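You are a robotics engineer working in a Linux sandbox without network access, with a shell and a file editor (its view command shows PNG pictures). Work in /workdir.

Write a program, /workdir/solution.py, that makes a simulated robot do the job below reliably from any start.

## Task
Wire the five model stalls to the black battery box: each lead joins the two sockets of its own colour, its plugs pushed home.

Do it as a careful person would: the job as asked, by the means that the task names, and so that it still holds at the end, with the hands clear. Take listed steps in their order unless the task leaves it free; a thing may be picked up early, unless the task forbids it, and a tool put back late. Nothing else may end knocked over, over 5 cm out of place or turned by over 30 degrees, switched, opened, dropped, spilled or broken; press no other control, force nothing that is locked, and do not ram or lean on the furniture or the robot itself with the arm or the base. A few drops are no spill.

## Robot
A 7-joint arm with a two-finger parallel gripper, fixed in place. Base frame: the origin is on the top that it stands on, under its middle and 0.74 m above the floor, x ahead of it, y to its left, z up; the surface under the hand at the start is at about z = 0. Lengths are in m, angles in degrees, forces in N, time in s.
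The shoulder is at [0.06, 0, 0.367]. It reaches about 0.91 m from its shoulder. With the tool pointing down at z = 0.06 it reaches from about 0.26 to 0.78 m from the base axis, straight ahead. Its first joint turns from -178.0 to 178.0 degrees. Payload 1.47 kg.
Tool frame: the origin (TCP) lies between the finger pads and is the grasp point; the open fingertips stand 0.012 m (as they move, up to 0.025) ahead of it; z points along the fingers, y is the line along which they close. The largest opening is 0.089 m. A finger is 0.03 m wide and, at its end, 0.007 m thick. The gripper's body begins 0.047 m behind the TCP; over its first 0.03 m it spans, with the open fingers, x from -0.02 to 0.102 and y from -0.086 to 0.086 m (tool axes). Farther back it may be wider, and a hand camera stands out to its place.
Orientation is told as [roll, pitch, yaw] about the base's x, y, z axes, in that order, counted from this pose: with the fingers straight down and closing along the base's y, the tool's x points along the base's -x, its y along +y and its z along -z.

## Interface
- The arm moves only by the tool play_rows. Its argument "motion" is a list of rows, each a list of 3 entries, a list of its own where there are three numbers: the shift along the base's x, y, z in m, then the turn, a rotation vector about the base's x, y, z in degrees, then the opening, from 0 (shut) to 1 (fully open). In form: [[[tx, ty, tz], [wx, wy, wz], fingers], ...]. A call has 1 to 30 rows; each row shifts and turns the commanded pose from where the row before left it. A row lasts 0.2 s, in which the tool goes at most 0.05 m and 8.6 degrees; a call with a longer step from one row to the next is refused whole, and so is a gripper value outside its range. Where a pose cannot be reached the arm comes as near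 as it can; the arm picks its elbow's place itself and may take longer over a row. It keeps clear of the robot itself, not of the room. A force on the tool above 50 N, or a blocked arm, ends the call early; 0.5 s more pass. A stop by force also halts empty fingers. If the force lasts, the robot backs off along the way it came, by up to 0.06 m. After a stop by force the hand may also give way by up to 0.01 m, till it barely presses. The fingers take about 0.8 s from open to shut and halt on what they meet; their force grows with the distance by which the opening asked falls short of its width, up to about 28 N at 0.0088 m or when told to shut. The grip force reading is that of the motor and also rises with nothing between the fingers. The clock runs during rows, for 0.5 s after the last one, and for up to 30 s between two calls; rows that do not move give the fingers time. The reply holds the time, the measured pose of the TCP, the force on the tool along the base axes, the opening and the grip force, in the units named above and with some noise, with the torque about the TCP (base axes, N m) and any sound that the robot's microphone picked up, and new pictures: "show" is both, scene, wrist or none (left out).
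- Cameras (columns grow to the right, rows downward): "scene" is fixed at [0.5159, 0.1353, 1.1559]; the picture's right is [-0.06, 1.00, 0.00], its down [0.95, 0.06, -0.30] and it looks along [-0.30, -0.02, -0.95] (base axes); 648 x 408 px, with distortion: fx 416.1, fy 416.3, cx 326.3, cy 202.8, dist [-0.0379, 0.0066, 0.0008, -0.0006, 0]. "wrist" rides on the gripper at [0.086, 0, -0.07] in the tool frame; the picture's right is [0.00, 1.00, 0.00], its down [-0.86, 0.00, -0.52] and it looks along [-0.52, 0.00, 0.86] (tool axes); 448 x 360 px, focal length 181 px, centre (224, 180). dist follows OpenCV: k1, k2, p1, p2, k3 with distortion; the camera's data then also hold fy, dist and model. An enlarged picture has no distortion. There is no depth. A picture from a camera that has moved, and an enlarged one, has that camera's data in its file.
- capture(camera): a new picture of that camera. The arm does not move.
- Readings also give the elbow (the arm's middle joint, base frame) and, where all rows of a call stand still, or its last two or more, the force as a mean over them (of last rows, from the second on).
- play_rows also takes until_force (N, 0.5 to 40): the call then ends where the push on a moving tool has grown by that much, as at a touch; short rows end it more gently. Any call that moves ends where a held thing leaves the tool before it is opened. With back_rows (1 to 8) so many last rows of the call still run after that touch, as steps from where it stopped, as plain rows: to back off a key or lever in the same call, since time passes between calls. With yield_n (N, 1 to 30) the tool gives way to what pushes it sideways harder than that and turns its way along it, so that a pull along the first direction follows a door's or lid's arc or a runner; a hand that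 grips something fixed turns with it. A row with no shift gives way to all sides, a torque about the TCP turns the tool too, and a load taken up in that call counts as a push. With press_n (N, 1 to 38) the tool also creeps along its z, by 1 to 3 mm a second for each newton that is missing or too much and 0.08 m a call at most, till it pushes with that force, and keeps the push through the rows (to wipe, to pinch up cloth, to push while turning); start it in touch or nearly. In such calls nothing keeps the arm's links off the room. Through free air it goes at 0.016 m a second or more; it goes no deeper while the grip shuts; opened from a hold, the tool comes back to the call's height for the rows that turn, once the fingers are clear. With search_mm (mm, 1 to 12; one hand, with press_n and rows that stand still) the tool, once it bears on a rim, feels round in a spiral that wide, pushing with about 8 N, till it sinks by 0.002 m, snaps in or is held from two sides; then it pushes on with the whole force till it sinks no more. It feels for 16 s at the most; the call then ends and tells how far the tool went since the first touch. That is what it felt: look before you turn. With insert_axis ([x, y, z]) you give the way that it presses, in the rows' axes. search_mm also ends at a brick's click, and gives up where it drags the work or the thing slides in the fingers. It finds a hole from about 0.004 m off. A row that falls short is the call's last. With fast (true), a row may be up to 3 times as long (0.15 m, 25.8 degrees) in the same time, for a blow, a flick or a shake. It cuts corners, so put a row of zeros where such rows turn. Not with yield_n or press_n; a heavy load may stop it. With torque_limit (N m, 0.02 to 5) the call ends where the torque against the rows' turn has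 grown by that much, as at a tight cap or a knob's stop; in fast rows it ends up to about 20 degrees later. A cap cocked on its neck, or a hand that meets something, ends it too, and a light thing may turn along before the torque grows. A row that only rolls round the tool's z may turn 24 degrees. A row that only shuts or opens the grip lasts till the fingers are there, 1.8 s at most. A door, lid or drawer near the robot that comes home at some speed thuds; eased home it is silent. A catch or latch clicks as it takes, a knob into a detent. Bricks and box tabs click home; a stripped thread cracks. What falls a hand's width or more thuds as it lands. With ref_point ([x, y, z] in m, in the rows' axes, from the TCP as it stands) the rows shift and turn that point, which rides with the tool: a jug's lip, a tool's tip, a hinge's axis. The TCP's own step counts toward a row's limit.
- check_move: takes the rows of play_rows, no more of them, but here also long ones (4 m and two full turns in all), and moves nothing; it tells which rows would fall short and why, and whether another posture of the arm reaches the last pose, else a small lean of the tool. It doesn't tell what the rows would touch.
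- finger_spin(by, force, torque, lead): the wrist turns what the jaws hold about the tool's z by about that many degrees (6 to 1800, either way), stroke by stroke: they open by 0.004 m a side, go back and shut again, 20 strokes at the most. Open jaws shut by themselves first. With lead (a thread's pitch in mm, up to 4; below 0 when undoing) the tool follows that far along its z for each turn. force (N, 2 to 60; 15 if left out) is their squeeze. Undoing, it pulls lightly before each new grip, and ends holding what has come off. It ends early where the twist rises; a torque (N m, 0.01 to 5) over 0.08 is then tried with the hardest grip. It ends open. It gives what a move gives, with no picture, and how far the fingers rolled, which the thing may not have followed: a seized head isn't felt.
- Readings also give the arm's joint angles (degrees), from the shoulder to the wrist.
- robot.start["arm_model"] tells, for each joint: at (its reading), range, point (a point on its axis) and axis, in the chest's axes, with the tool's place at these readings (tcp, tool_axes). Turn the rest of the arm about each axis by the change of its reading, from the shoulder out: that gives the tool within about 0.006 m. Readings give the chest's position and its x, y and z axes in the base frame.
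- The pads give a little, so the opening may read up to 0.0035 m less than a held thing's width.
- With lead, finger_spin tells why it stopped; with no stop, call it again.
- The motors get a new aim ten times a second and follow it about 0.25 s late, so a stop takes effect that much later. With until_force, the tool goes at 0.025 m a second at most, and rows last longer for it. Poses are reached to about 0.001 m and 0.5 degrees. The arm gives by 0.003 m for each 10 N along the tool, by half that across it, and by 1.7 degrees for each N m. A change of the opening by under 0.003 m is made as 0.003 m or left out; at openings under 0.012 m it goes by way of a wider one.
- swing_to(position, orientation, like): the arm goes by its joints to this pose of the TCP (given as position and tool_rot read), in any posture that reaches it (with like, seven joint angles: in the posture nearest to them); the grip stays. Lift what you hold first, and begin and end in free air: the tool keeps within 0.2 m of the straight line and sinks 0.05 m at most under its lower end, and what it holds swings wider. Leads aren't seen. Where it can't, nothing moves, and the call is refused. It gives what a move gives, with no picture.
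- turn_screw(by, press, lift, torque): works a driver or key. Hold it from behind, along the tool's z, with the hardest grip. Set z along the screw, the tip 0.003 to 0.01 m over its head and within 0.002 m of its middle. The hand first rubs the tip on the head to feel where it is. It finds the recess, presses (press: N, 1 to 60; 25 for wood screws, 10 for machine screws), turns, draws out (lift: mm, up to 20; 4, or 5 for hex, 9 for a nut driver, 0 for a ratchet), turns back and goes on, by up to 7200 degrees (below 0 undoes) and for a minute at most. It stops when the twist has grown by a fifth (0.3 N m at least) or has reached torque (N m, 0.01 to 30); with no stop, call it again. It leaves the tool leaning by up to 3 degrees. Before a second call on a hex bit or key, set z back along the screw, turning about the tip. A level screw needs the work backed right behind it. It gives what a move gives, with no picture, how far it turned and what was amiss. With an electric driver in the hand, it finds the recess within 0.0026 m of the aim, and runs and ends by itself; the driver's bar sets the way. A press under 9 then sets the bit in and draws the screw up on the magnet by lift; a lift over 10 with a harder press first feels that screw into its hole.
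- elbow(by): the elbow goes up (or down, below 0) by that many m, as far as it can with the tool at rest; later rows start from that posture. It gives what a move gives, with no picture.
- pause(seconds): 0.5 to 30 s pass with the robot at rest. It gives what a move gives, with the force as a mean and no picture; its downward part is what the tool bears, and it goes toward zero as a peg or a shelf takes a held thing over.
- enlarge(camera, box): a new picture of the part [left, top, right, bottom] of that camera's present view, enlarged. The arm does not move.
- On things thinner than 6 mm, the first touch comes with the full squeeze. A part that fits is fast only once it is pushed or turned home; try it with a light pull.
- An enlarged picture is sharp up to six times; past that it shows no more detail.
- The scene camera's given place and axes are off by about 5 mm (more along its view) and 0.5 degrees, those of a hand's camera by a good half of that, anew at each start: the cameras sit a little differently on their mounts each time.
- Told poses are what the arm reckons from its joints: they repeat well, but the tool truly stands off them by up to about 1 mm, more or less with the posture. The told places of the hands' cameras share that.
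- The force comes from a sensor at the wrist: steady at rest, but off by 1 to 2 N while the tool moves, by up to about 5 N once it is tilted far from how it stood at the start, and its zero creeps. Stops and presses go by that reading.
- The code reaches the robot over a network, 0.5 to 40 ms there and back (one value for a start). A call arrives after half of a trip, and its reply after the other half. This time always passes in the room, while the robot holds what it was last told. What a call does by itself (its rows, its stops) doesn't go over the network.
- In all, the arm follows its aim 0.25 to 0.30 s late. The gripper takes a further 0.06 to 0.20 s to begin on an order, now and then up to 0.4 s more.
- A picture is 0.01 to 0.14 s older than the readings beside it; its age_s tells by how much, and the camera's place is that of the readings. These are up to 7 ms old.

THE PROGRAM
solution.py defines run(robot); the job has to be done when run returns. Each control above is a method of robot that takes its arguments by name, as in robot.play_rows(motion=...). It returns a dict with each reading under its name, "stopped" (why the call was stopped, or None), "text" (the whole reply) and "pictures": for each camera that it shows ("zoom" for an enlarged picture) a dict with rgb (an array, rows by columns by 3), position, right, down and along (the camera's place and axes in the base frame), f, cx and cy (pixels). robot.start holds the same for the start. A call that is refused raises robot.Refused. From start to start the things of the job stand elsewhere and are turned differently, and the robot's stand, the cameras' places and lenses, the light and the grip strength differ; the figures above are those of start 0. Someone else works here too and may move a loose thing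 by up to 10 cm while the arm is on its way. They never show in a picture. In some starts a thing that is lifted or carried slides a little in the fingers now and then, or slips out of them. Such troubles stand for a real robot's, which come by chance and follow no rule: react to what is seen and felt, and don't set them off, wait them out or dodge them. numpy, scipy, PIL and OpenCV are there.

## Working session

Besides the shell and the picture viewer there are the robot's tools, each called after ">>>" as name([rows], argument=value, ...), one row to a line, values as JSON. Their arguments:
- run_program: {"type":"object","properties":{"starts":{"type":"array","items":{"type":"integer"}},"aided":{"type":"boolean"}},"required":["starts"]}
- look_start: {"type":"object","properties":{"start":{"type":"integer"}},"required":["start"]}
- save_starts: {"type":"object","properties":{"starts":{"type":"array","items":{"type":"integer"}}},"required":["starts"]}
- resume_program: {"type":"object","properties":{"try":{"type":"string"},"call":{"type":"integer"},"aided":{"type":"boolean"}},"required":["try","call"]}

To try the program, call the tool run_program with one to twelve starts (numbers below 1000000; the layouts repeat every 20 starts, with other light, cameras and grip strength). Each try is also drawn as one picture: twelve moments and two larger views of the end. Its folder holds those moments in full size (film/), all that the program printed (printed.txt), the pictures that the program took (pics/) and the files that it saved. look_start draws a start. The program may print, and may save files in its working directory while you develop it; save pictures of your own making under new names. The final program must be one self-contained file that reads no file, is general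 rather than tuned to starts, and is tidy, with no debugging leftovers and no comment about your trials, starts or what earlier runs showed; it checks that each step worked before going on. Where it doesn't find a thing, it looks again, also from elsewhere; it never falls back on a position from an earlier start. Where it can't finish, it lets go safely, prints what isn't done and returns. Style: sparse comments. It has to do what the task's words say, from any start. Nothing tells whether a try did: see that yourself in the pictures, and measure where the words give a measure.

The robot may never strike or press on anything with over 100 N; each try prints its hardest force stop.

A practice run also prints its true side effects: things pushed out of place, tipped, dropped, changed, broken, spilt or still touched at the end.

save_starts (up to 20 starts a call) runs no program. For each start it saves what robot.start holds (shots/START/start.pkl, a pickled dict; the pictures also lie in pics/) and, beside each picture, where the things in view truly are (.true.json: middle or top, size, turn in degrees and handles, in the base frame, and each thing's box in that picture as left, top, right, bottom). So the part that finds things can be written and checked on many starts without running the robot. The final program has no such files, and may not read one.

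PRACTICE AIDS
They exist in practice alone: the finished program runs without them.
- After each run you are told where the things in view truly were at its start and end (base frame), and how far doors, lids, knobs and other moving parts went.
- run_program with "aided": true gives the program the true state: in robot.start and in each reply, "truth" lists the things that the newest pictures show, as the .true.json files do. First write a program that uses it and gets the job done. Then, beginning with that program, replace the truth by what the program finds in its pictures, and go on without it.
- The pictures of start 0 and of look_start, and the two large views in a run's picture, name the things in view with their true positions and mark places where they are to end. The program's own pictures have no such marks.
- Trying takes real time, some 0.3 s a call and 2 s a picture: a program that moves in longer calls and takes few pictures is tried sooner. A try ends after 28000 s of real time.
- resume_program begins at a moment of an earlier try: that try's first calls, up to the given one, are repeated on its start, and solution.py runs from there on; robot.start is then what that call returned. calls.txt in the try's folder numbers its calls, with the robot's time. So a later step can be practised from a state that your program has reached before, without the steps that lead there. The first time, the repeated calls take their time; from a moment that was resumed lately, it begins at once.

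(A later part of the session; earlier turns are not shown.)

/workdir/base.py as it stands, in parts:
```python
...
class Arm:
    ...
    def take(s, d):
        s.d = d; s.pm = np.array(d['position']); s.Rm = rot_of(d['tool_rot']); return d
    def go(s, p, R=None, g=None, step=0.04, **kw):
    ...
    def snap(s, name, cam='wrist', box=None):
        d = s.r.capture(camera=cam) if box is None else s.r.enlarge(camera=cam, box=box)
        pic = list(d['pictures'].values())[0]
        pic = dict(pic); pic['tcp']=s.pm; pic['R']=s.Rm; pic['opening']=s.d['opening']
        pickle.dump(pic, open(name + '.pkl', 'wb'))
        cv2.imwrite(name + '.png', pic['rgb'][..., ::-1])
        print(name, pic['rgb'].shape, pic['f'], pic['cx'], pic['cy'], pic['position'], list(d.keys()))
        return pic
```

>>> run_program(starts=[0], aided=true)

```text
start 0: the program ran to its end; ended at 16 s after 20 calls; force stops 0; side effects: none; picture: runs/002_start0/film.png
truly, at the start (base frame, m): red lead middle [0.331, 0.265, 0.016]; red plug middle [0.209, 0.286, 0.02], turned -90.0 degrees; red plug middle [0.209, 0.244, 0.02], turned -90.0 degrees; yellow lead middle [0.334, -0.32, 0.016]; yellow plug middle [0.217, -0.283, 0.02], turned -98.0 degrees; yellow plug middle [0.211, -0.324, 0.02], turned -98.0 degrees; green lead middle [0.323, -0.403, 0.016]; green plug middle [0.205, -0.366, 0.02], turned -98.0 degrees; green plug middle [0.2, -0.408, 0.02], turned -98.0 degrees; blue lead middle [0.331, 0.345, 0.016]; blue plug middle [0.209, 0.366, 0.02], turned -90.0 degrees; blue plug middle [0.209, 0.324, 0.02], turned -90.0 degrees; white lead middle [0.331, 0.185, 0.016]; white plug middle [0.209, 0.206, 0.02], turned -90.0 degrees; white plug middle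 [0.209, 0.164, 0.02], turned -90.0 degrees; wide lead board middle [0.305, 0.265, 0.007], turned -90.0 degrees
truly, at the end (base frame, m): red lead middle [0.331, 0.265, 0.016]; red plug middle [0.209, 0.286, 0.02], turned -90.0 degrees; red plug middle [0.209, 0.244, 0.02], turned -90.0 degrees; yellow lead middle [0.334, -0.32, 0.016]; yellow plug middle [0.217, -0.283, 0.02], turned -98.0 degrees; yellow plug middle [0.211, -0.324, 0.02], turned -98.0 degrees; green lead middle [0.323, -0.403, 0.016]; green plug middle [0.205, -0.366, 0.02], turned -98.0 degrees; green plug middle [0.2, -0.408, 0.02], turned -98.0 degrees; blue lead middle [0.331, 0.345, 0.016]; blue plug middle [0.209, 0.366, 0.02], turned -90.0 degrees; blue plug middle [0.209, 0.324, 0.02], turned -90.0 degrees; white lead middle [0.331, 0.185, 0.016]; white plug middle [0.209, 0.206, 0.02], turned -90.0 degrees; white plug middle [0.209, 0.164, 0.02], turned -90.0 degrees; wide lead board middle [0.305, 0.265, 0.007], turned -90.0 degrees
opped', 'text', 'taken', 'truth', 'pictures']
[{'name': 'red lead', 'centre': [0.331, 0.265, 0.016], 'corners': [[0.232, 0.286, 0.02], [0.232, 0.244, 0.02], [0.414, 0.246, 0.016], [0.414, 0.278, 0.016]], 'top_z': 0.02}, {'name': 'red plug', 'centre': [0.209, 0.286, 0.02], 'size': [0.012, 0.012, 0.048], 'yaw': -90.0, 'tilt': 90, 'foot_top_z': [0.014, 0.026]}, {'name': 'red plug', 'centre': [0.209, 0.244, 0.02], 'size': [0.012, 0.012, 0.048], 'yaw': -90.0, 'tilt': 90, 'foot_top_z': [0.014, 0.026]}, {'name': 'yellow lead', 'centre': [0.334, -0.32, 0.016], 'corners': [[0.234, -0.328, 0.02], [0.412, -0.347, 0.016], [0.419, -0.318, 0.016], [0.239, -0.286, 0.02]], 'top_z': 0.02}, {'name': 'yellow plug', 'centre': [0.217, -0.283, 0.02], 'size': [0.012, 0.012, 0.048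], 'yaw': -98.0, 'tilt': 90, 'foot_top_z': [0.014, 0.026]}, {'name': 'yellow plug', 'centre': [0.211, -0.324, 0.02], 'size': [0.012, 0.012, 0.048], 'yaw': -98.0, 'tilt': 90, 'foot_top_z': [0.014, 0.026]}, {'name': 'green lead', 'centre': [0.323, -0.403, 0.016], 'corners': [[0.222, -0.411, 0.02], [0.403, -0.433, 0.016], [0.409, -0.405, 0.016], [0.228, -0.369, 0.02]], 'top_z': 0.02}, {'name': 'green plug', 'centre': [0.205, -0.366, 0.02], 'size': [0.012, 0.012, 0.048], 'yaw': -98.0, 'tilt': 90, 'foot_top_z': [0.014, 0.026]}, {'name': 'green plug', 'centre': [0.2, -0.408, 0.02], 'size': [0.012, 0.012, 0.048], 'yaw': -98.0, 'tilt': 90, 'foot_top_z': [0.014, 0.026]}, {'name': 'blue lead', 'centre': [0.331, 0.345, 0.016], 'corners': [[0.232, 0.366, 0.02], [0.232, 0.324, 0.02], [0.416, 0.33, 0.016], [0.417, 0.361, 0.016]], 'top_z': 0.02}, {'name': 'blue plug', 'centre': [0.209, 0.366, 0.02], 'size': [0.012, 0.012, 0.048], 'yaw': -90.0, 'tilt': 90, 'foot_top_z': [0.014, 0.026]}, {'name': 'blue plug', 'centre': [0.209, 0.324, 0.02], 'size': [0.012, 0.012, 0.048], 'yaw': -90.0, 'tilt': 90, 'foot_top_z': [0.014, 0.026]}, {'name': 'white lead', 'centre': [0.331, 0.185, 0.016], 'corners': [[0.232, 0.206, 0.02], [0.232, 0.164, 0.02], [0.414, 0.167, 0.016], [0.414, 0.198, 0.016]], 'top_z': 0.02}, {'name': 'white plug', 'centre': [0.209, 0.206, 0.02], 'size': [0.012, 0.012, 0.048], 'yaw': -90.0, 'tilt': 90, 'foot_top_z': [0.014, 0.026]}, {'name': 'white plug', 'centre': [0.209, 0.164, 0.02], 'size': [0.012, 0.012, 0.048], 'yaw': -90.0, 'tilt': 90, 'foot_top_z': [0.014, 0.026]}, {'name': 'wide lead board', 'centre': [0.305, 0.265, 0.007], 'size': [0.25, 0.28, 0.014], 'yaw': -90.0, 'tilt': 0, 'foot_top_z': [0.0, 0.014]}]
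```

```bash
cd /workdir/runs; ls; ls 002_start0 002_start0/*/; head -c 4000 002_start0/printed.txt; cat 002_start0/calls.txt | cut -c1-200 | head -30
```

```text
002_start0
002_start0:
calls.txt
film
film.png
pics
printed.txt
s5.pkl
s5.png
s_model.pkl
s_model.png
solution.py
w0.pkl
w0.png
w1.pkl
w1.png
w1z.pkl
w1z.png
w2.pkl
w2.png
w2z.pkl
w2z.png
w3.pkl
w3.png
w3z.pkl
w3z.png
w4.pkl
w4.png

002_start0/film/:
00_0s.png
01_0s.png
02_6s.png
03_6s.png
04_6s.png
05_12s.png
06_12s.png
07_15s.png
08_15s.png
09_15s.png
10_16s.png
11_16s.png

002_start0/pics/:
000_scene.json
000_scene.png
000_wrist.json
000_wrist.png
001_zoom.json
001_zoom.png
003_wrist.json
003_wrist.png
005_wrist.json
005_wrist.png
006_zoom.json
006_zoom.png
009_wrist.json
009_wrist.png
010_zoom.json
010_zoom.png
014_wrist.json
014_wrist.png
015_zoom.json
015_zoom.png
019_wrist.json
019_wrist.png
021_scene.json
021_scene.png
022_wrist.json
022_wrist.png
[{'name': 'red lead', 'centre': [0.331, 0.265, 0.016], 'corners': [[0.232, 0.286, 0.02], [0.232, 0.244, 0.02], [0.414, 0.246, 0.016], [0.414, 0.278, 0.016]], 'top_z': 0.02}]
s_model (411, 648, 3) 1547.3 553.0 85.1 [0.5159 0.1353 1.1559] ['stopped', 'text', '3.72 times; it has an f, cx and cy of its own', 'truth', 'pictures']
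go [ 0.42 -0.03  0.2 ] [0. 0. 0.] -> [0.4209, -0.0308, 0.2004] [0.1, 0.1, 0.1] [39.6, -11.3, -45.3, 148.8, -12.4, 39.9, -175.7] None [0.2, 0.0, -0.2] 0.0887
w0 (360, 448, 3) 180.6 224.0 180.0 [ 0.3342 -0.0315  0.27  ] ['stopped', 'text', 'taken', 'truth', 'pictures']
go [ 0.36 -0.03  0.16] [ 0. 30.  0.] -> [0.3598, -0.0293, 0.1601] [-0.1, 30.1, -0.1] [111.3, -22.1, -114.7, 134.9, -21.3, 69.0, -165.8] None [0.5, -0.3, -0.9] 0.0887
w1 (360, 448, 3) 180.6 224.0 180.0 [ 0.3197 -0.0297  0.2634] ['stopped', 'text', 'taken', 'truth', 'pictures']
w1z (360, 448, 3) 361.3 224.0 180.0 [ 0.3197 -0.0297  0.2634] ['stopped', 'text', '2.00 times; it has an f, cx and cy of its own', 'truth', 'pictures']
go [ 0.33 -0.03  0.13] [0. 0. 0.] -> [0.3292, -0.0296, 0.1305] [-0.1, -0.3, 0.2] [51.6, -24.1, -69.8, 166.3, -47.7, 31.2, -153.5] None [0.0, -0.2, -0.1] 0.0887
w2 (360, 448, 3) 180.6 224.0 180.0 [ 0.242  -0.0303  0.1996] ['stopped', 'text', 'taken', 'truth', 'pictures']
w2z (360, 448, 3) 361.3 224.0 300.0 [ 0.2421 -0.0303  0.1996] ['stopped', 'text', '2.00 times; it has an f, cx and cy of its own', 'truth', 'pictures']
go [ 0.33 -0.03  0.2 ] [0. 0. 0.] -> [0.33, -0.03, 0.1992] [-0.1, -0.3, -0.2] [42.2, -42.3, -53.9, 163.5, -42.9, 53.1, -154.1] None [-0.1, 0.1, 0.0] 0.0887
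go [0.25  0.225 0.2  ] [0. 0. 0.] -> [0.2504, 0.2249, 0.2001] [-0.1, 0.3, -0.2] [75.1, -24.3, -27.8, 161.2, -16.3, 42.0, -117.9] None [0.2, -0.2, -0.2] 0.0887
go [0.25  0.225 0.08 ] [ 0. 30.  0.] -> [0.2504, 0.2248, 0.08] [0.4, 30.3, 0.4] [75.0, 22.3, -34.6, 141.9, 40.7, 52.9, -175.2] None [0.8, -0.3, -1.0] 0.0887
w3 (360, 448, 3) 180.6 224.0 180.0 [0.2106 0.2233 0.1837] ['stopped', 'text', 'taken', 'truth', 'pictures']
w3z (360, 448, 3) 361.3 224.0 180.0 [0.2106 0.2233 0.1837] ['stopped', 'text', '2.00 times; it has an f, cx and cy of its own', 'truth', 'pictures']
go [0.25  0.225 0.08 ] [ 0. 30.  0.] -> [0.2502, 0.225, 0.0801] [-0.1, 29.8, -0.3] [75.3, 22.0, -34.7, 142.2, 40.6, 52.4, -174.2] None [0.5, -0.2, -0.9] 0.0127
time: 13.9
position: [0.2502, 0.225, 0.0801]
tool_rot: [-0.1, 29.8, -0.3]
ft_force: [0.3, -0.2, -1.0]
mean force: [0.36, -0.19, -0.96]
moment: [0.02, 0.11, -0.03]
opening: 0.0127
finger_force: 0.1
joint angles: [75.3, 22.0, -34.7, 142.2, 40.6, 52.4, -174.2]
elbow: [0.1271, 0.1383, 0.6219]
chest position: [0.0, 0.0001, 0.3671]
chest axes: [[1.0, 0.0, 0.0], [0.0, 1.0, 0.0], [0.0, 0.0, 1.0]]
w4 (360, 448, 3) 180.6 224.0 180.0 [0.2097 0.2249 0.1835] ['stopped', 'text', 'taken', 'truth', 'pictures']
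go [0.25  0.225 0.1  ] [ 0. 60.  0.] -> [0.2499, 0.225, 0.1003] [0.4, 60.1, 0.5] [45.9, 37.9, -16.5, 119.5, 33.4, 85.3, -175.5] None [0.5, -0.3, -1.5] 0.0127
s5 (408, 648, 3) 416.1 326.3 202.8 [0.5159 0.1353 1.1559] ['stopped', 'text', 'taken', 'truth', 'pictures']
[{'name': 'red lead', 'centre': [0.331, 0.265, 0.016], 'corners': [[0.232, 0.286, 0.02], [0.232, 0.244, 0.02], [0.414, 0.246, 0.016], [0.414, 0.278, 0.016]], 'top_z': 0.02}, {'name': 'red plug', 'centre': [0.209, 0.286, 0.02], 'size': [0.012, 0.012, 0.048], 'yaw': -90.0, 'tilt': 90, 'foot_top_z': [0.014, 0.026]}, {'name': 'red plug', 'centre': [0.209, 0.244, 0.02], 'size': [0.012, 0.012, 0.048], 'yaw': -90.0, 'tilt': 90, 'foot_top_z': [0.014, 0.026]}, {'name': 'yellow lead', 'centre': [0.334, -0.32, 0.016], 'corners': [[0.234, -0.328, 0.02], [0.412, -0.347, 0.016], [0.419, -0.318, 0.016], [0.239, -0.286, 0.02]], 'top_z': 0.02}, {'name': 'yellow plug', 'centre': [0.217, -0.283, 0.02], 'size': [0.012, 0.012, 0.048], 'yaw': -98.0, 'tilt': 90, 'foot_top_z': [0.014, 0.026]}, {'name': 'yellow plug', 'centre': [0.211, -0.324, 0.02], 'size': [0.012, 0.012, 0.048], 'yaw': -98.0, 'tilt': 90, 'fo1 0.0 s enlarge
2 3.0 s play_rows
3 3.0 s capture
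4 4.6 s play_rows
5 4.6 s capture
6 4.7 s enlarge
7 6.2 s play_rows
8 6.2 s capture
9 6.3 s enlarge
10 7.2 s play_rows
11 9.2 s play_rows
12 10.8 s play_rows
13 10.8 s capture
14 10.8 s enlarge
15 12.3 s play_rows
16 13.9 s pause
17 13.9 s capture
18 15.4 s play_rows
19 15.5 s capture
20 15.5 s capture
```

```bash
cd /workdir; cat > mont.py <<'EOF'
import sys, cv2, numpy as np
out=sys.argv[1]; cols=int(sys.argv[2]); fs=sys.argv[3:]
ims=[cv2.imread(f) for f in fs]
h=max(i.shape[0] for i in ims); w=max(i.shape[1] for i in ims)
rows=(len(ims)+cols-1)//cols
M=np.zeros((rows*h,cols*w,3),np.uint8)
for k,i in enumerate(ims):
    i=i.copy(); cv2.putText(i,fs[k].split('/')[-1][:-4],(3,14),0,0.45,(255,0,255),1)
    M[k//cols*h:k//cols*h+i.shape[0],k%cols*w:k%cols*w+i.shape[1]]=i
cv2.imwrite(out,M)
EOF
cd runs/002_start0; python3 ../../mont.py ../../v/a.png 3 w0.png w1.png w1z.png w2.png w2z.png w3.png w3z.png w4.png;  python3 ../../mont.py ../../v/b.png 2 s_model.png s5.png
```

```text
(no output)
```

View /workdir/v/a.png

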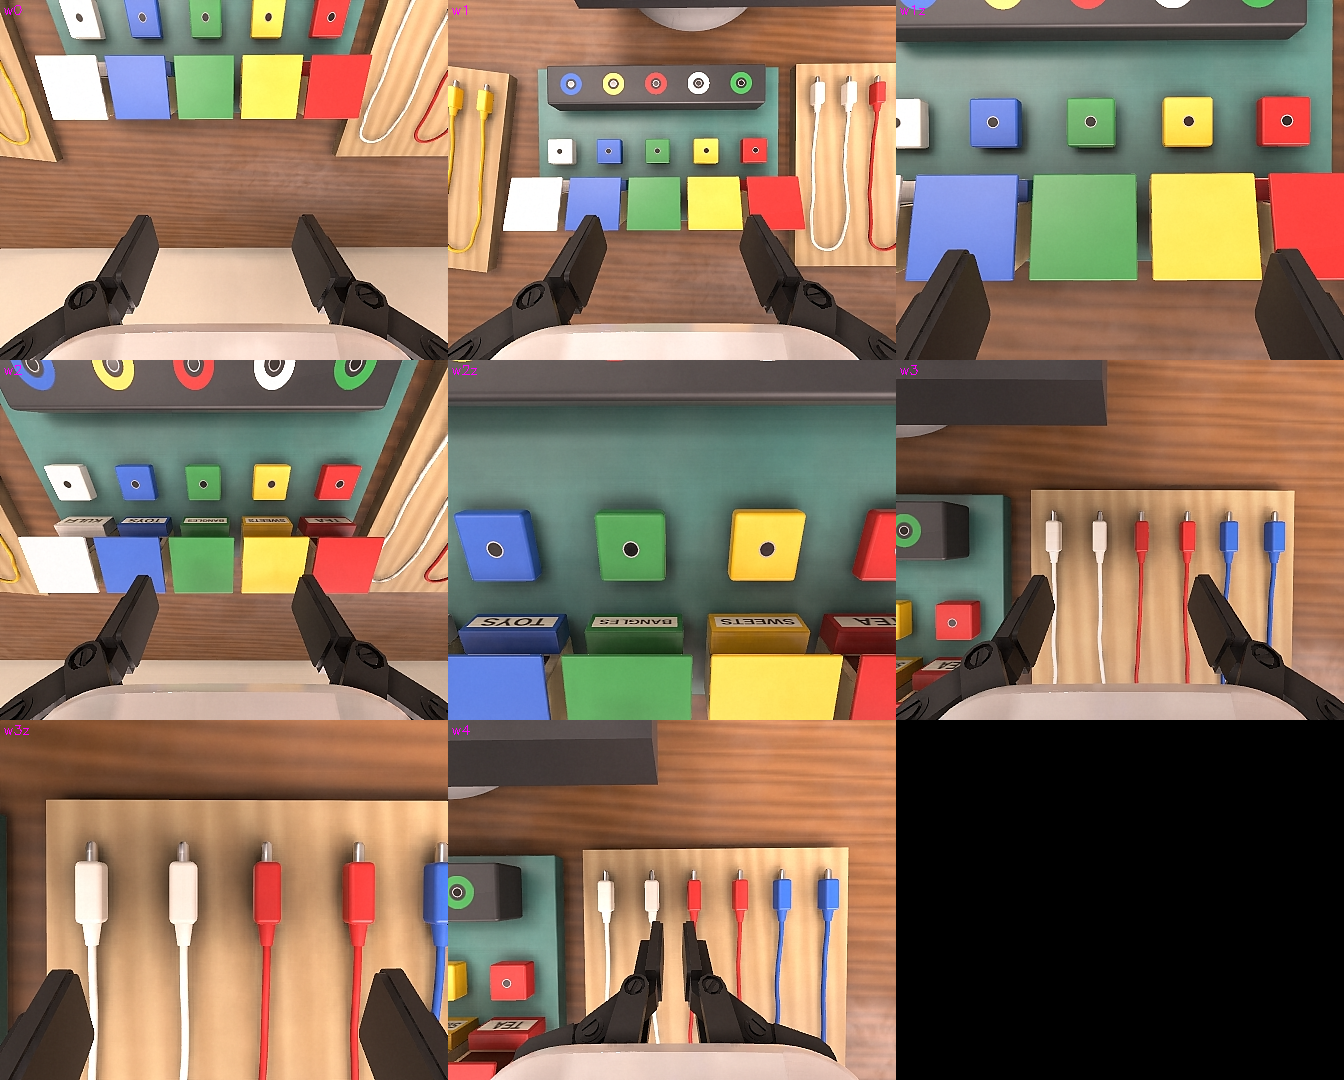

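View /workdir/v/b.png

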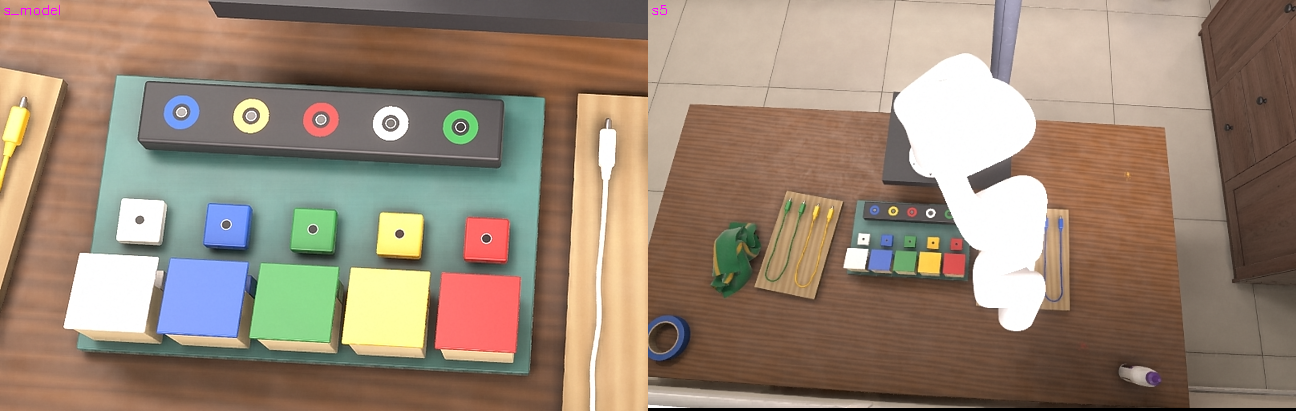

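```bash
cd /workdir; cat > geo.py <<'EOF'
import numpy as np, pickle, cv2
def L(f): return pickle.load(open(f,'rb'))
def ray(p,uv):
    u,v=uv; d=p['right']*(u-p['cx'])/p['f']+p['down']*(v-p['cy'])/p.get('fy',p['f'])+p['along']
    return np.array(p['position']),d/np.linalg.norm(d)
def tri(*obs):
    A=np.zeros((3,3));b=np.zeros(3);rs=[ray(p,uv) for p,uv in obs]
    for o,d in rs:
        M=np.eye(3)-np.outer(d,d);A+=M;b+=M@o
    x=np.linalg.solve(A,b)
    return np.round(x,4),[round(float(np.linalg.norm(np.cross(x-o,d))),4) for o,d in rs]
def onz(p,uv,z):
    o,d=ray(p,uv); return np.round(o+d*(z-o[2])/d[2],4)
EOF
python3 -c "
from geo import *
r='runs/002_start0/'
w0,w1,w1z,w2,w2z,w3,w3z,w4,sm=[L(r+n+'.pkl') for n in 'w0 w1 w1z w2 w2z w3 w3z w4 s_model'.split()]
print('stall green',tri((w0,(205,17)),(w1z,(1090-896,121)),(w2z,(630-448,549-360))))
print('stall yellow',tri((w0,(267,17)),(w1z,(1189-896,121)),(w2z,(767-448,549-360))))
print('stall blue',tri((w0,(142,17)),(w1z,(993-896,121)),(w2z,(494-448,549-360))))
print('stall red',tri((w0,(331,17)),(w1z,(1287-896,120)),(w3,(952-896,623-360))))
print('box green',tri((w1,(741-448,83)),(w2,(355,4)),(w3,(904-896,531-360))))
print('box red',tri((w1,(656-448,83)),(w2,(193,4))))
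print('box blue',tri((w1,(571-448,83)),(w2,(33,4))))
print('roof green near-left',tri((w0,(176,56)),(w1z,(1034-896,174)),(w2z,(562-448,656-360))))
print('roof green near-right',tri((w0,(235,56)),(w1z,(1137-896,174)),(w2z,(692-448,656-360))))
print('roof green far-left',tri((w0,(178,119)),(w1z,(1029-896,280)),(w2,(169,593-360))))
print('roof green far-right',tri((w0,(233,119)),(w1z,(1137-896,280)),(w2,(233,593-360))))
print('stand corner',tri((w3,(1105-896,385-360)),(sm,(209,1))))
for uv in [(118,76),(545,97),(528,373),(78,348)]: print('base',onz(sm,uv,0.012))
for uv in [(143,82),(503,101),(501,160),(138,141)]: print('box',onz(sm,uv,0.045))
for uv in [(182,112),(251,116),(321,120),(391,123),(461,127)]: print('box',onz(sm,uv,0.045))
for uv in [(139,220),(226,225),(313,229),(399,234),(486,239)]: print('st',onz(sm,uv,0.035))
for uv in [(267,842),(267,862),(267,921),(267,946),(254,890),(281,890)]: print('plug',onz(w3z,(uv[0],uv[1]-720),0.022))
"
python3 -c "
import json
for s in [1,4,7]:
    d=json.load(open(f'shots/{s}/pics/000_scene.true.json'))
    print([t for t in d['things'] if 'mod' in t['name']])
for s in range(20):
    d=json.load(open(f'shots/{s}/pics/000_wrist.true.json'))
    print(s,set(t['name'] for t in d['things'] if 'plug' not in t['name'] and not t['name'].endswith('lead')))
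"
```

```text
stall green (array([ 0.286 , -0.0501,  0.0271]), [0.0009, 0.001, 0.0002])
stall yellow (array([0.2858, 0.014 , 0.027 ]), [0.0015, 0.0012, 0.0003])
stall blue (array([ 0.2861, -0.1137,  0.0275]), [0.0011, 0.0014, 0.0004])
stall red (array([0.2854, 0.0785, 0.0269]), [0.001, 0.001, 0.0])
box green (array([0.2055, 0.0542, 0.0408]), [0.0005, 0.0003, 0.0006])
box red (array([ 0.2065, -0.0497,  0.0443]), [0.0005, 0.0005])
box blue (array([ 0.2067, -0.1512,  0.0446]), [0.0, 0.0])
roof green near-left (array([ 0.3208, -0.0765,  0.0672]), [0.0014, 0.0012, 0.0007])
roof green near-right (array([ 0.3208, -0.0211,  0.0668]), [0.001, 0.0012, 0.0006])
roof green far-left (array([ 0.3749, -0.0792,  0.0787]), [0.0015, 0.0025, 0.0033])
roof green far-right (array([ 0.3753, -0.0215,  0.0781]), [0.0009, 0.001, 0.0001])
stand corner (array([0.3316, 0.1024, 0.4484]), [0.1574, 0.1574])
base [ 0.1652 -0.2258  0.012 ]
base [0.1614 0.1067 0.012 ]
base [0.3734 0.1079 0.012 ]
base [ 0.3761 -0.2239  0.012 ]
box [ 0.1789 -0.1958  0.045 ]
box [0.1767 0.0762 0.045 ]
box [0.2225 0.0781 0.045 ]
box [ 0.225  -0.1929  0.045 ]
box [ 0.2005 -0.1633  0.045 ]
box [ 0.2003 -0.1113  0.045 ]
box [ 0.2001 -0.0586  0.045 ]
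box [ 0.1992 -0.0061  0.045 ]
box [0.199  0.0464 0.045 ]
st [ 0.2825 -0.1864  0.035 ]
st [ 0.2822 -0.1217  0.035 ]
st [ 0.2812 -0.0572  0.035 ]
st [0.2809 0.0066 0.035 ]
st [0.2806 0.0709 0.035 ]
plug [0.1869 0.2435 0.022 ]
plug [0.1959 0.2435 0.022 ]
plug [0.2223 0.2436 0.022 ]
plug [0.2335 0.2437 0.022 ]
plug [0.2084 0.2377 0.022 ]
plug [0.2084 0.2498 0.022 ]
[{'name': 'model stall street', 'centre': [0.262, 0.104, 0.04], 'size': [0.33, 0.21, 0.081], 'yaw': -88.0, 'tilt': 0, 'foot_top_z': [0.0, 0.081], 'box': [279, 140, 343, 217]}]
[{'name': 'model stall street', 'centre': [0.332, 0.048, 0.04], 'size': [0.33, 0.21, 0.081], 'yaw': -89.0, 'tilt': 0, 'foot_top_z': [0.0, 0.081], 'box': [308, 48, 460, 196]}]
[{'name': 'model stall street', 'centre': [0.265, 0.087, 0.04], 'size': [0.33, 0.21, 0.081], 'yaw': -90.0, 'tilt': 0, 'foot_top_z': [0.0, 0.081], 'box': [312, 107, 389, 204]}]
0 {'wide lead board'}
1 {'model stall street'}
2 {'wide lead board'}
3 {'wide lead board'}
4 {'model stall street'}
5 {'wide lead board'}
6 {'wide lead board'}
7 {'model stall street'}
8 {'wide lead board'}
9 {'wide lead board'}
10 {'wide lead board'}
11 {'model stall street'}
12 {'model stall street'}
13 {'wide lead board'}
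14 {'wide lead board'}
15 {'wide lead board'}
16 {'wide lead board'}
17 {'wide lead board'}
18 {'wide lead board'}
19 {'model stall street'}
```

```bash
cd /workdir; cat base.py > solution.py; cat >> solution.py <<'EOF'
def proj(p, X):
    d = np.array(X) - p['position']; z = d @ p['along']
    return p['cx'] + p['f'] * (d @ p['right']) / z, p['cy'] + p['f'] * (d @ p['down']) / z
def run(robot):
    a = Arm(robot)
    sc = robot.start['pictures']['scene']
    def shot(n, back=0.07, r=110):
        u, v = proj(sc, a.pm - a.Rm[:, 2] * back)
        u = min(max(u, r), 648 - r); v = min(max(v, r*.63), 408 - r*.63)
        a.snap(n, 'scene', [int(u - r), int(v - r * .63), int(u + r), int(v + r * .63)])
    def fr(x, z): 
        x = np.array(x, float); z = np.array(z, float); return np.column_stack([x, np.cross(z, x), z])
    a.go([0.38, 0.45, 0.4], fr([-1, 0, 0], [0, 1, 0]), g=0.14)
    shot('a'); shot('a2', 0.02, 55); shot('a3', 0.15, 160)
    a.go([0.38, 0.45, 0.4], fr([0, 0, 1], [0, 1, 0]), g=0.14)
    shot('b'); shot('b2', 0.02, 55); shot('b3', 0.15, 160)
    a.go([0.38, 0.45, 0.4], fr([0, 0, 1], [0, 1, 0]), g=0.35); robot.pause(seconds=1)
    shot('c2', 0.02, 55)
    a.go([0.38, 0.45, 0.4], fr([1, 0, 0], [0, 1, 0]), g=0.35)
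    shot('d'); shot('d2', 0.02, 55)
    print(robot.check_move(motion=[[[0,0,-0.1],[0,0,0],1],[[-0.3,-0.4,0],[0,0,0],1]]))
EOF
```

```text
(no output)
```

>>> run_program(starts=[0])

```text
start 0: the program ran to its end; ended at 14 s after 15 calls; force stops 0; side effects: none; picture: runs/003_start0/film.png
truly, at the start (base frame, m): red lead middle [0.331, 0.265, 0.016]; red plug middle [0.209, 0.286, 0.02], turned -90.0 degrees; red plug middle [0.209, 0.244, 0.02], turned -90.0 degrees; yellow lead middle [0.334, -0.32, 0.016]; yellow plug middle [0.217, -0.283, 0.02], turned -98.0 degrees; yellow plug middle [0.211, -0.324, 0.02], turned -98.0 degrees; green lead middle [0.323, -0.403, 0.016]; green plug middle [0.205, -0.366, 0.02], turned -98.0 degrees; green plug middle [0.2, -0.408, 0.02], turned -98.0 degrees; blue lead middle [0.331, 0.345, 0.016]; blue plug middle [0.209, 0.366, 0.02], turned -90.0 degrees; blue plug middle [0.209, 0.324, 0.02], turned -90.0 degrees; white lead middle [0.331, 0.185, 0.016]; white plug middle [0.209, 0.206, 0.02], turned -90.0 degrees; white plug middle [0.209, 0.164, 0.02], turned -90.0 degrees; wide lead board middle [0.305, 0.265, 0.007], turned -90.0 degrees
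truly, at the end (base frame, m): red lead middle [0.331, 0.265, 0.016]; yellow lead middle [0.334, -0.32, 0.016]; green lead middle [0.323, -0.403, 0.016]; green plug middle [0.2, -0.408, 0.02], turned -98.0 degrees; blue lead middle [0.331, 0.345, 0.016]; blue plug middle [0.209, 0.366, 0.02], turned -90.0 degrees; blue plug middle [0.209, 0.324, 0.02], turned -90.0 degrees; white lead middle [0.331, 0.185, 0.016]; glue bottle middle [0.595, 0.55, 0.088], turned -100.0 degrees; wide lead board middle [0.305, 0.265, 0.007], turned -90.0 degrees
01.8 -82.9 20.0 [0.5159 0.1353 1.1559] ['stopped', 'text', '2.89 times; it has an f, cx and cy of its own', 'pictures']
a2 (411, 648, 3) 2396.6 -639.9 -170.8 [0.5159 0.1353 1.1559] ['stopped', 'text', '5.76 times; it has an f, cx and cy of its own', 'pictures']
a3 (411, 648, 3) 828.8 130.6 83.2 [0.5159 0.1353 1.1559] ['stopped', 'text', '1.99 times; it has an f, cx and cy of its own', 'pictures']
solution.py:43: UserWarning: Gimbal lock detected. Setting third angle to zero since it is not possible to uniquely determine all angles.
  a.go([0.38, 0.45, 0.4], fr([0, 0, 1], [0, 1, 0]), g=0.14)
go [0.38 0.45 0.4 ] [90. 90.  0.] -> [0.3801, 0.4507, 0.4004] [-176.8, 89.9, 93.2] [-39.9, 84.4, 91.0, 144.4, -11.8, -15.0, -73.6] None [1.1, 2.0, -0.4] 0.0127
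b (411, 648, 3) 1201.8 -82.9 20.0 [0.5159 0.1353 1.1559] ['stopped', 'text', '2.89 times; it has an f, cx and cy of its own', 'pictures']
b2 (411, 648, 3) 2396.6 -645.7 -170.8 [0.5159 0.1353 1.1559] ['stopped', 'text', '5.76 times; it has an f, cx and cy of its own', 'pictures']
b3 (411, 648, 3) 828.8 130.6 83.2 [0.5159 0.1353 1.1559] ['stopped', 'text', '1.99 times; it has an f, cx and cy of its own', 'pictures']
solution.py:45: UserWarning: Gimbal lock detected. Setting third angle to zero since it is not possible to uniquely determine all angles.
  a.go([0.38, 0.45, 0.4], fr([0, 0, 1], [0, 1, 0]), g=0.35); robot.pause(seconds=1)
go [0.38 0.45 0.4 ] [90. 90.  0.] -> [0.38, 0.4498, 0.4005] [162.0, 89.9, 72.0] [-40.1, 84.4, 91.0, 144.5, -11.9, -15.0, -73.6] None [0.9, 1.9, -0.3] 0.0308
c2 (411, 648, 3) 2396.6 -639.9 -170.8 [0.5159 0.1353 1.1559] ['stopped', 'text', '5.76 times; it has an f, cx and cy of its own', 'pictures']
go [0.38 0.45 0.4 ] [ -90.    0. -180.] -> [0.3799, 0.4498, 0.4007] [-89.9, -0.4, -179.7] [-39.0, 89.2, 102.2, 142.0, 37.0, -15.1, -27.3] None [1.0, 1.8, -0.3] 0.0308
d (411, 648, 3) 1201.8 -82.9 20.0 [0.5159 0.1353 1.1559] ['stopped', 'text', '2.89 times; it has an f, cx and cy of its own', 'pictures']
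d2 (411, 648, 3) 2396.6 -645.7 -170.8 [0.5159 0.1353 1.1559] ['stopped', 'text', '5.76 times; it has an f, cx and cy of its own', 'pictures']
{'stopped': None, 'text': "would fall short: row 2 (row 2: the arm would meet the robot's body; short by 0.199 m and 0.0 degrees; no clear posture reaches the last pose from here)", 'would fall short': "row 2 (row 2: the arm would meet the robot's body; short by 0.199 m and 0.0 degrees; no clear posture reaches the last pose from here)", 'pictures': {}}
```

```bash
cd /workdir/runs/003_start0;  python3 ../../mont.py ../../v/a.png 2 a.png a2.png b.png c2.png d.png a3.png
```

```text
(no output)
```

View /workdir/v/a.png

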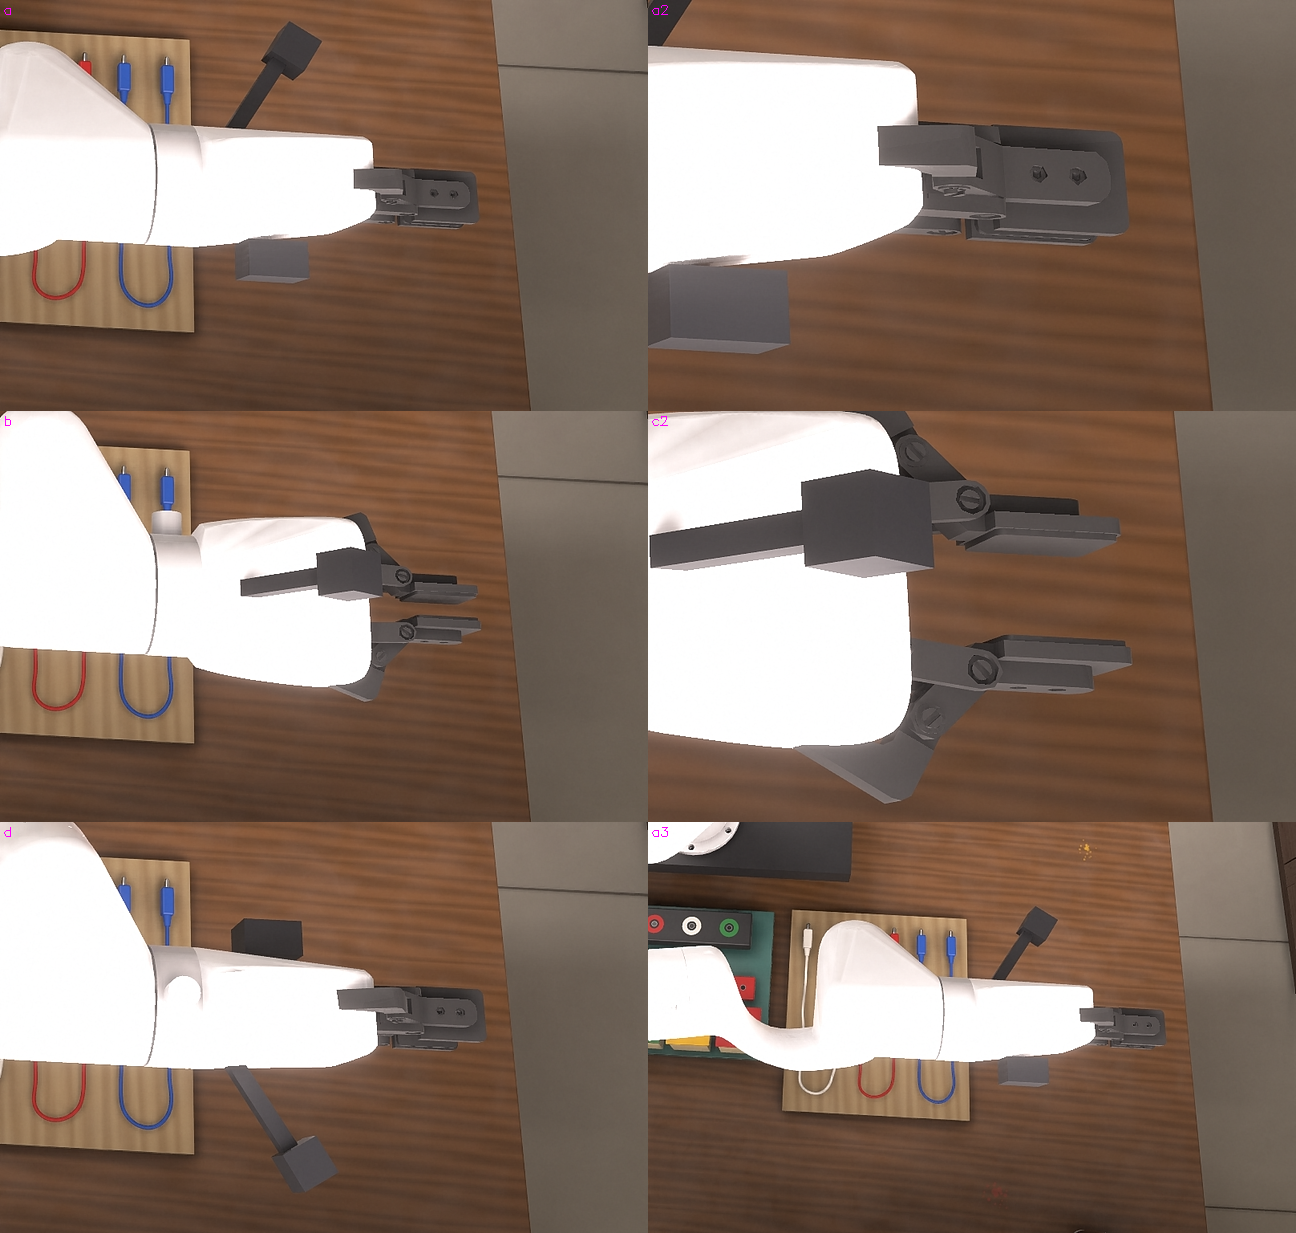

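```bash
cd /workdir; python3 -c "
from geo import *
r='runs/003_start0/'
a,a2,b,b2,c2,d,d2,a3=[L(r+n+'.pkl') for n in 'a a2 b b2 c2 d d2 a3'.split()]
def T(p,uv,dz=0):
    X=onz(p,uv,p['tcp'][2]+dz); return np.round(p['R'].T@(X-p['tcp']),4)
print('a: finger tip',T(a2,(1125-648,140),0.012),T(a2,(1128-648,228),0.012),'pad root',T(a2,(985-648,236),0.012))
print('a: back plate',T(a2,(1110-648,178),0.018),T(a2,(1080-648,148),0.018),T(a2,(1080-648,205),0.018))
print('cam',[T(a,uv) for uv in [(289,21),(322,42),(298,80),(262,58),(228,127),(243,127)]])
print('cam d',[T(d,(u,v-822)) for u,v in [(336,1168),(302,1191),(273,1155),(310,1135),(228,1067),(245,1067)]])
print('block',[T(a,uv) for uv in [(237,276),(308,280),(306,240)]],[T(d,(u,v-822)) for u,v in [(232,925),(302,921),(302,958)]])
print('body',[T(a,uv) for uv in [(372,145),(373,215),(200,127),(200,246),(152,123),(150,244)]])
print('link6',[T(a3,(u-648,v-822)) for u,v in [(850,921),(820,950),(820,1030),(880,1060),(800,1070),(700,960)]])
print('b',[T(b,(u,v-411)) for u,v in [(370,515),(375,700),(200,525),(200,660),(165,512),(478,625),(475,592)]])
print('c2',[T(c2,(u-648,v-411)) for u,v in [(1118,520),(1118,540),(1131,645),(1131,662),(1091,688),(1078,500),(900,800),(975,483),(980,688)]])
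print('c2 cam',[T(c2,(u-648,v-411),0.095) for u,v in [(803,483),(803,560),(930,483),(930,565)]])
sc=L('shots/0/start.pkl')['pictures']['scene']
for s in range(20):
    sc=L(f'shots/{s}/start.pkl')['pictures']['scene']
"
cat > topview.py <<'EOF'
from geo import *
import sys
def project(p,X):
    d=X-p['position']; z=d@p['along']; x=(d@p['right'])/z; y=(d@p['down'])/z
    if 'dist' in p:
        k1,k2,p1,p2,k3=p['dist']; r2=x*x+y*y; k=1+k1*r2+k2*r2*r2+k3*r2**3
        x,y=x*k+2*p1*x*y+p2*(r2+2*x*x), y*k+p1*(r2+2*y*y)+2*p2*x*y
    return p['cx']+p['f']*x,p['cy']+p.get('fy',p['f'])*y
def top(p,z=0,xr=(-0.3,0.9),yr=(-0.8,0.8),res=0.004):
    xs=np.arange(*xr,res);ys=np.arange(*yr,res)
    X=np.stack(np.meshgrid(xs,ys,indexing='ij'),-1);X=np.concatenate([X,np.full(X.shape[:2]+(1,),z)],-1)
    u,v=project(p,X); return cv2.remap(p['rgb'][...,::-1].copy(),u.astype('f'),v.astype('f'),1)
if __name__=='__main__':
    ims=[]
    for s in [0,1,2,4,6,8,10,12,14,17,18,19]:
        t=top(L(f'shots/{s}/start.pkl')['pictures']['scene'])
        for x in np.arange(-0.2,0.9,0.1): cv2.line(t,(0,int((x+.3)/.004)),(15 if abs(x-.6)>.01 else 400,int((x+.3)/.004)),(0,255,255),1)
        cv2.drawMarker(t,(200,75),(0,0,255)); cv2.putText(t,str(s),(20,20),0,.7,(0,0,255),2)
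        ims.append(t)
    cv2.imwrite('v/a.png',np.vstack([np.hstack(ims[i:i+3]) for i in range(0,12,3)]))
EOF
python3 topview.py
```

```text
a: finger tip [0.0218 0.0121 0.0258] [-0.0059  0.0121  0.0246] pad root [-0.0111  0.0119 -0.0198]
a: back plate [0.0083 0.0181 0.0174] [0.0171 0.0181 0.0088] [-0.0007  0.018   0.0075]
cam [array([ 1.204e-01, -1.000e-04, -8.480e-02]), array([ 0.1072, -0.    , -0.0636]), array([ 0.0803, -0.0001, -0.0802]), array([ 0.0937, -0.0002, -0.1032]), array([ 0.0461, -0.0004, -0.1261]), array([ 0.0467, -0.0003, -0.1165])]
cam d [array([ 0.0863, -0.0005, -0.0633]), array([ 0.101 , -0.0006, -0.0844]), array([ 0.0809, -0.0004, -0.1012]), array([ 0.0676, -0.0003, -0.0783]), array([ 0.0291,  0.    , -0.1275]), array([ 0.0286,  0.    , -0.117 ])]
block [array([-0.048 , -0.0005, -0.122 ]), array([-0.0477, -0.0004, -0.0782]), array([-0.0231, -0.0003, -0.0786])] [array([-0.062 ,  0.0006, -0.123 ]), array([-0.0673,  0.0006, -0.0778]), array([-0.0428,  0.0004, -0.0788])]
body [array([ 0.0401, -0.    , -0.0343]), array([-0.0048, -0.0001, -0.036 ]), array([ 0.0449, -0.0004, -0.1441]), array([-0.031 , -0.0006, -0.1447]), array([ 0.0456, -0.0005, -0.1749]), array([-0.0317, -0.0007, -0.1759])]
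link6 [array([ 0.0941, -0.0007, -0.2613]), array([ 0.0638, -0.0009, -0.2884]), array([-0.0117, -0.001 , -0.2848]), array([-0.0354, -0.0009, -0.2293]), array([-0.0489, -0.0011, -0.3011]), array([ 0.047 , -0.0013, -0.4004])]
b [array([ 0.0001, -0.0666, -0.0353]), array([ 0.0001,  0.0508, -0.0382]), array([ 0.0002, -0.0531, -0.1448]), array([ 0.0003,  0.0332, -0.1456]), array([ 0.0003, -0.0603, -0.1673]), array([-0.    ,  0.0004,  0.0287]), array([-0.0001, -0.0205,  0.0285])]
c2 [array([-0.    , -0.0337,  0.0295]), array([-0.    , -0.0272,  0.029 ]), array([-0.0001,  0.0061,  0.0305]), array([-0.0001,  0.0114,  0.0301]), array([-0.    ,  0.0203,  0.017 ]), array([-0.    , -0.0394,  0.0172]), array([ 0.    ,  0.0584, -0.0442]), array([ 0.    , -0.0428, -0.0153]), array([ 0.    ,  0.0225, -0.0176])]
c2 cam [array([ 0.0952, -0.0172, -0.1008]), array([ 0.0952,  0.0046, -0.1016]), array([ 0.0951, -0.0195, -0.0653]), array([ 0.0951,  0.0038, -0.0666])]
```

View /workdir/v/a.png

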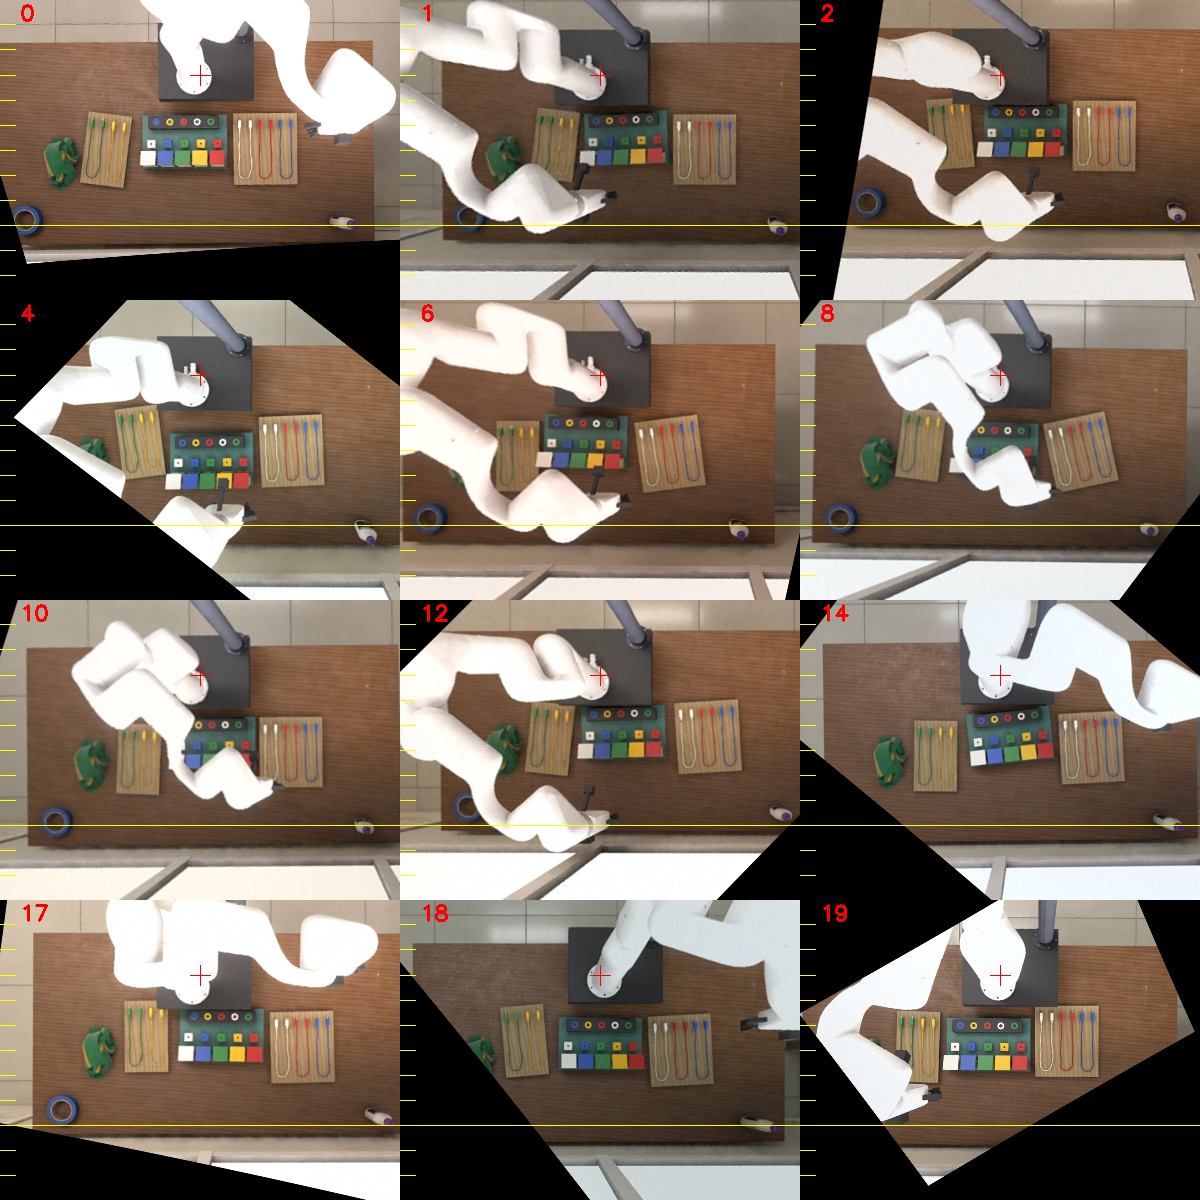

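```bash
cd /workdir; cat >> base.py <<'EOF'
def proj(p, X):
    d = np.array(X) - p['position']; z = d @ p['along']
    return p['cx'] + p['f'] * (d @ p['right']) / z, p['cy'] + p['f'] * (d @ p['down']) / z
def shot(a, n, X, r=80):
    sc = a.r.start['pictures']['scene']
    u, v = proj(sc, X)
    u = min(max(u, r), 648 - r); v = min(max(v, r*.63), 408 - r*.63)
    a.snap(n, 'scene', [int(u - r), int(v - r * .63), int(u + r), int(v + r * .63)])
def fr(x, z): 
    x = np.array(x, float); z = np.array(z, float); return np.column_stack([x, np.cross(z, x), z])
UP=np.array([0,0,1.])
def grasp_R(u, al):
    u=np.array(u,float); c,s=np.cos(np.radians(al)),np.sin(np.radians(al))
    return fr(c*u+s*UP, s*u-c*UP)
def ins_R(phi, al):
    h=np.array([np.cos(np.radians(phi)),np.sin(np.radians(phi)),0]); c,s=np.cos(np.radians(al)),np.sin(np.radians(al))
    return fr(-c*UP+s*h, -s*UP-c*h), h
def plugs(a, col):
    return [t for t in a.r.capture(camera='scene')['truth'] if t['name']==col+' plug']
EOF
sed -i "s/pic\['position'\], list(d.keys()))/pic['position'])/; s/^        print(name, pic/        0 and print(name, pic/" base.py
cat base.py > solution.py; cat >> solution.py <<'EOF'
def run(robot):
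    a = Arm(robot)
    c = np.array([0.208, 0.164, 0.02]); u = np.array([-1., 0, 0])
    R = grasp_R(u, 60); P = c - 0.0173 * u + 0.0195 * UP
    a.go(P + [0, 0, 0.15], R, g=0.35)
    a.go(P + [0, 0, 0.03], R); a.snap('g0')
    a.go(P + [0, 0, 0.004], R); a.snap('g1')
    a.go(P + [0, 0, -0.004], R, step=0.002, until_force=3); a.snap('g2')
    a.go(a.pm + [0, 0, 0.001], R)
    a.take(robot.play_rows(motion=[[[0,0,0],[0,0,0],0]])); a.g=0; print(a.d['text'])
    a.snap('g3')
    a.go(P + [0, 0, 0.12], R); a.snap('g4'); a.snap('g4z', 'wrist', [168, 150, 280, 240]); shot(a,'s1',[0.25,0.1,0.02],140)
    S = np.array([0.2060, 0.0020, 0.043])
    Ri, h = ins_R(0, 60)
    Rm, _ = ins_R(-90, 60)
    a.go([0.3, 0.12, 0.17], Rm); shot(a,'s2',[0.25,0.1,0.02],140)
    Pi = S + 0.0195 * h + (0.0173 + 0.013 + 0.010) * UP
    a.go(Pi + [0.03, 0, 0.06], Ri); a.snap('i0'); shot(a,'s3',[0.25,0.1,0.02],140)
    a.go(Pi + [0, 0, 0.008], Ri); a.snap('i1'); a.snap('i1z', 'wrist', [168, 135, 280, 225])
    a.go(Pi + [0, 0, -0.012], Ri, step=0.002, until_force=3); a.snap('i2z', 'wrist', [168, 135, 280, 225])
    print(a.d['text'])
    a.take(robot.play_rows(motion=[[[0,0,0],[0,0,0],0]]*10, press_n=30, search_mm=4, insert_axis=[0,0,-1])); print(a.d['text'])
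    a.snap('i3z', 'wrist', [168, 135, 280, 225])
    a.go(a.pm, Ri, g=0.3); robot.pause(seconds=0.5)
    a.snap('i4z', 'wrist', [168, 135, 280, 225])
    a.go(a.pm + [0.02, 0, 0.1], Ri); a.snap('i5')
    a.go([0.4, 0.3, 0.3], Ri); shot(a,'s4',[0.25,0.1,0.02],140)
    print(plugs(a,'white'))
EOF
```

```text
(no output)
```

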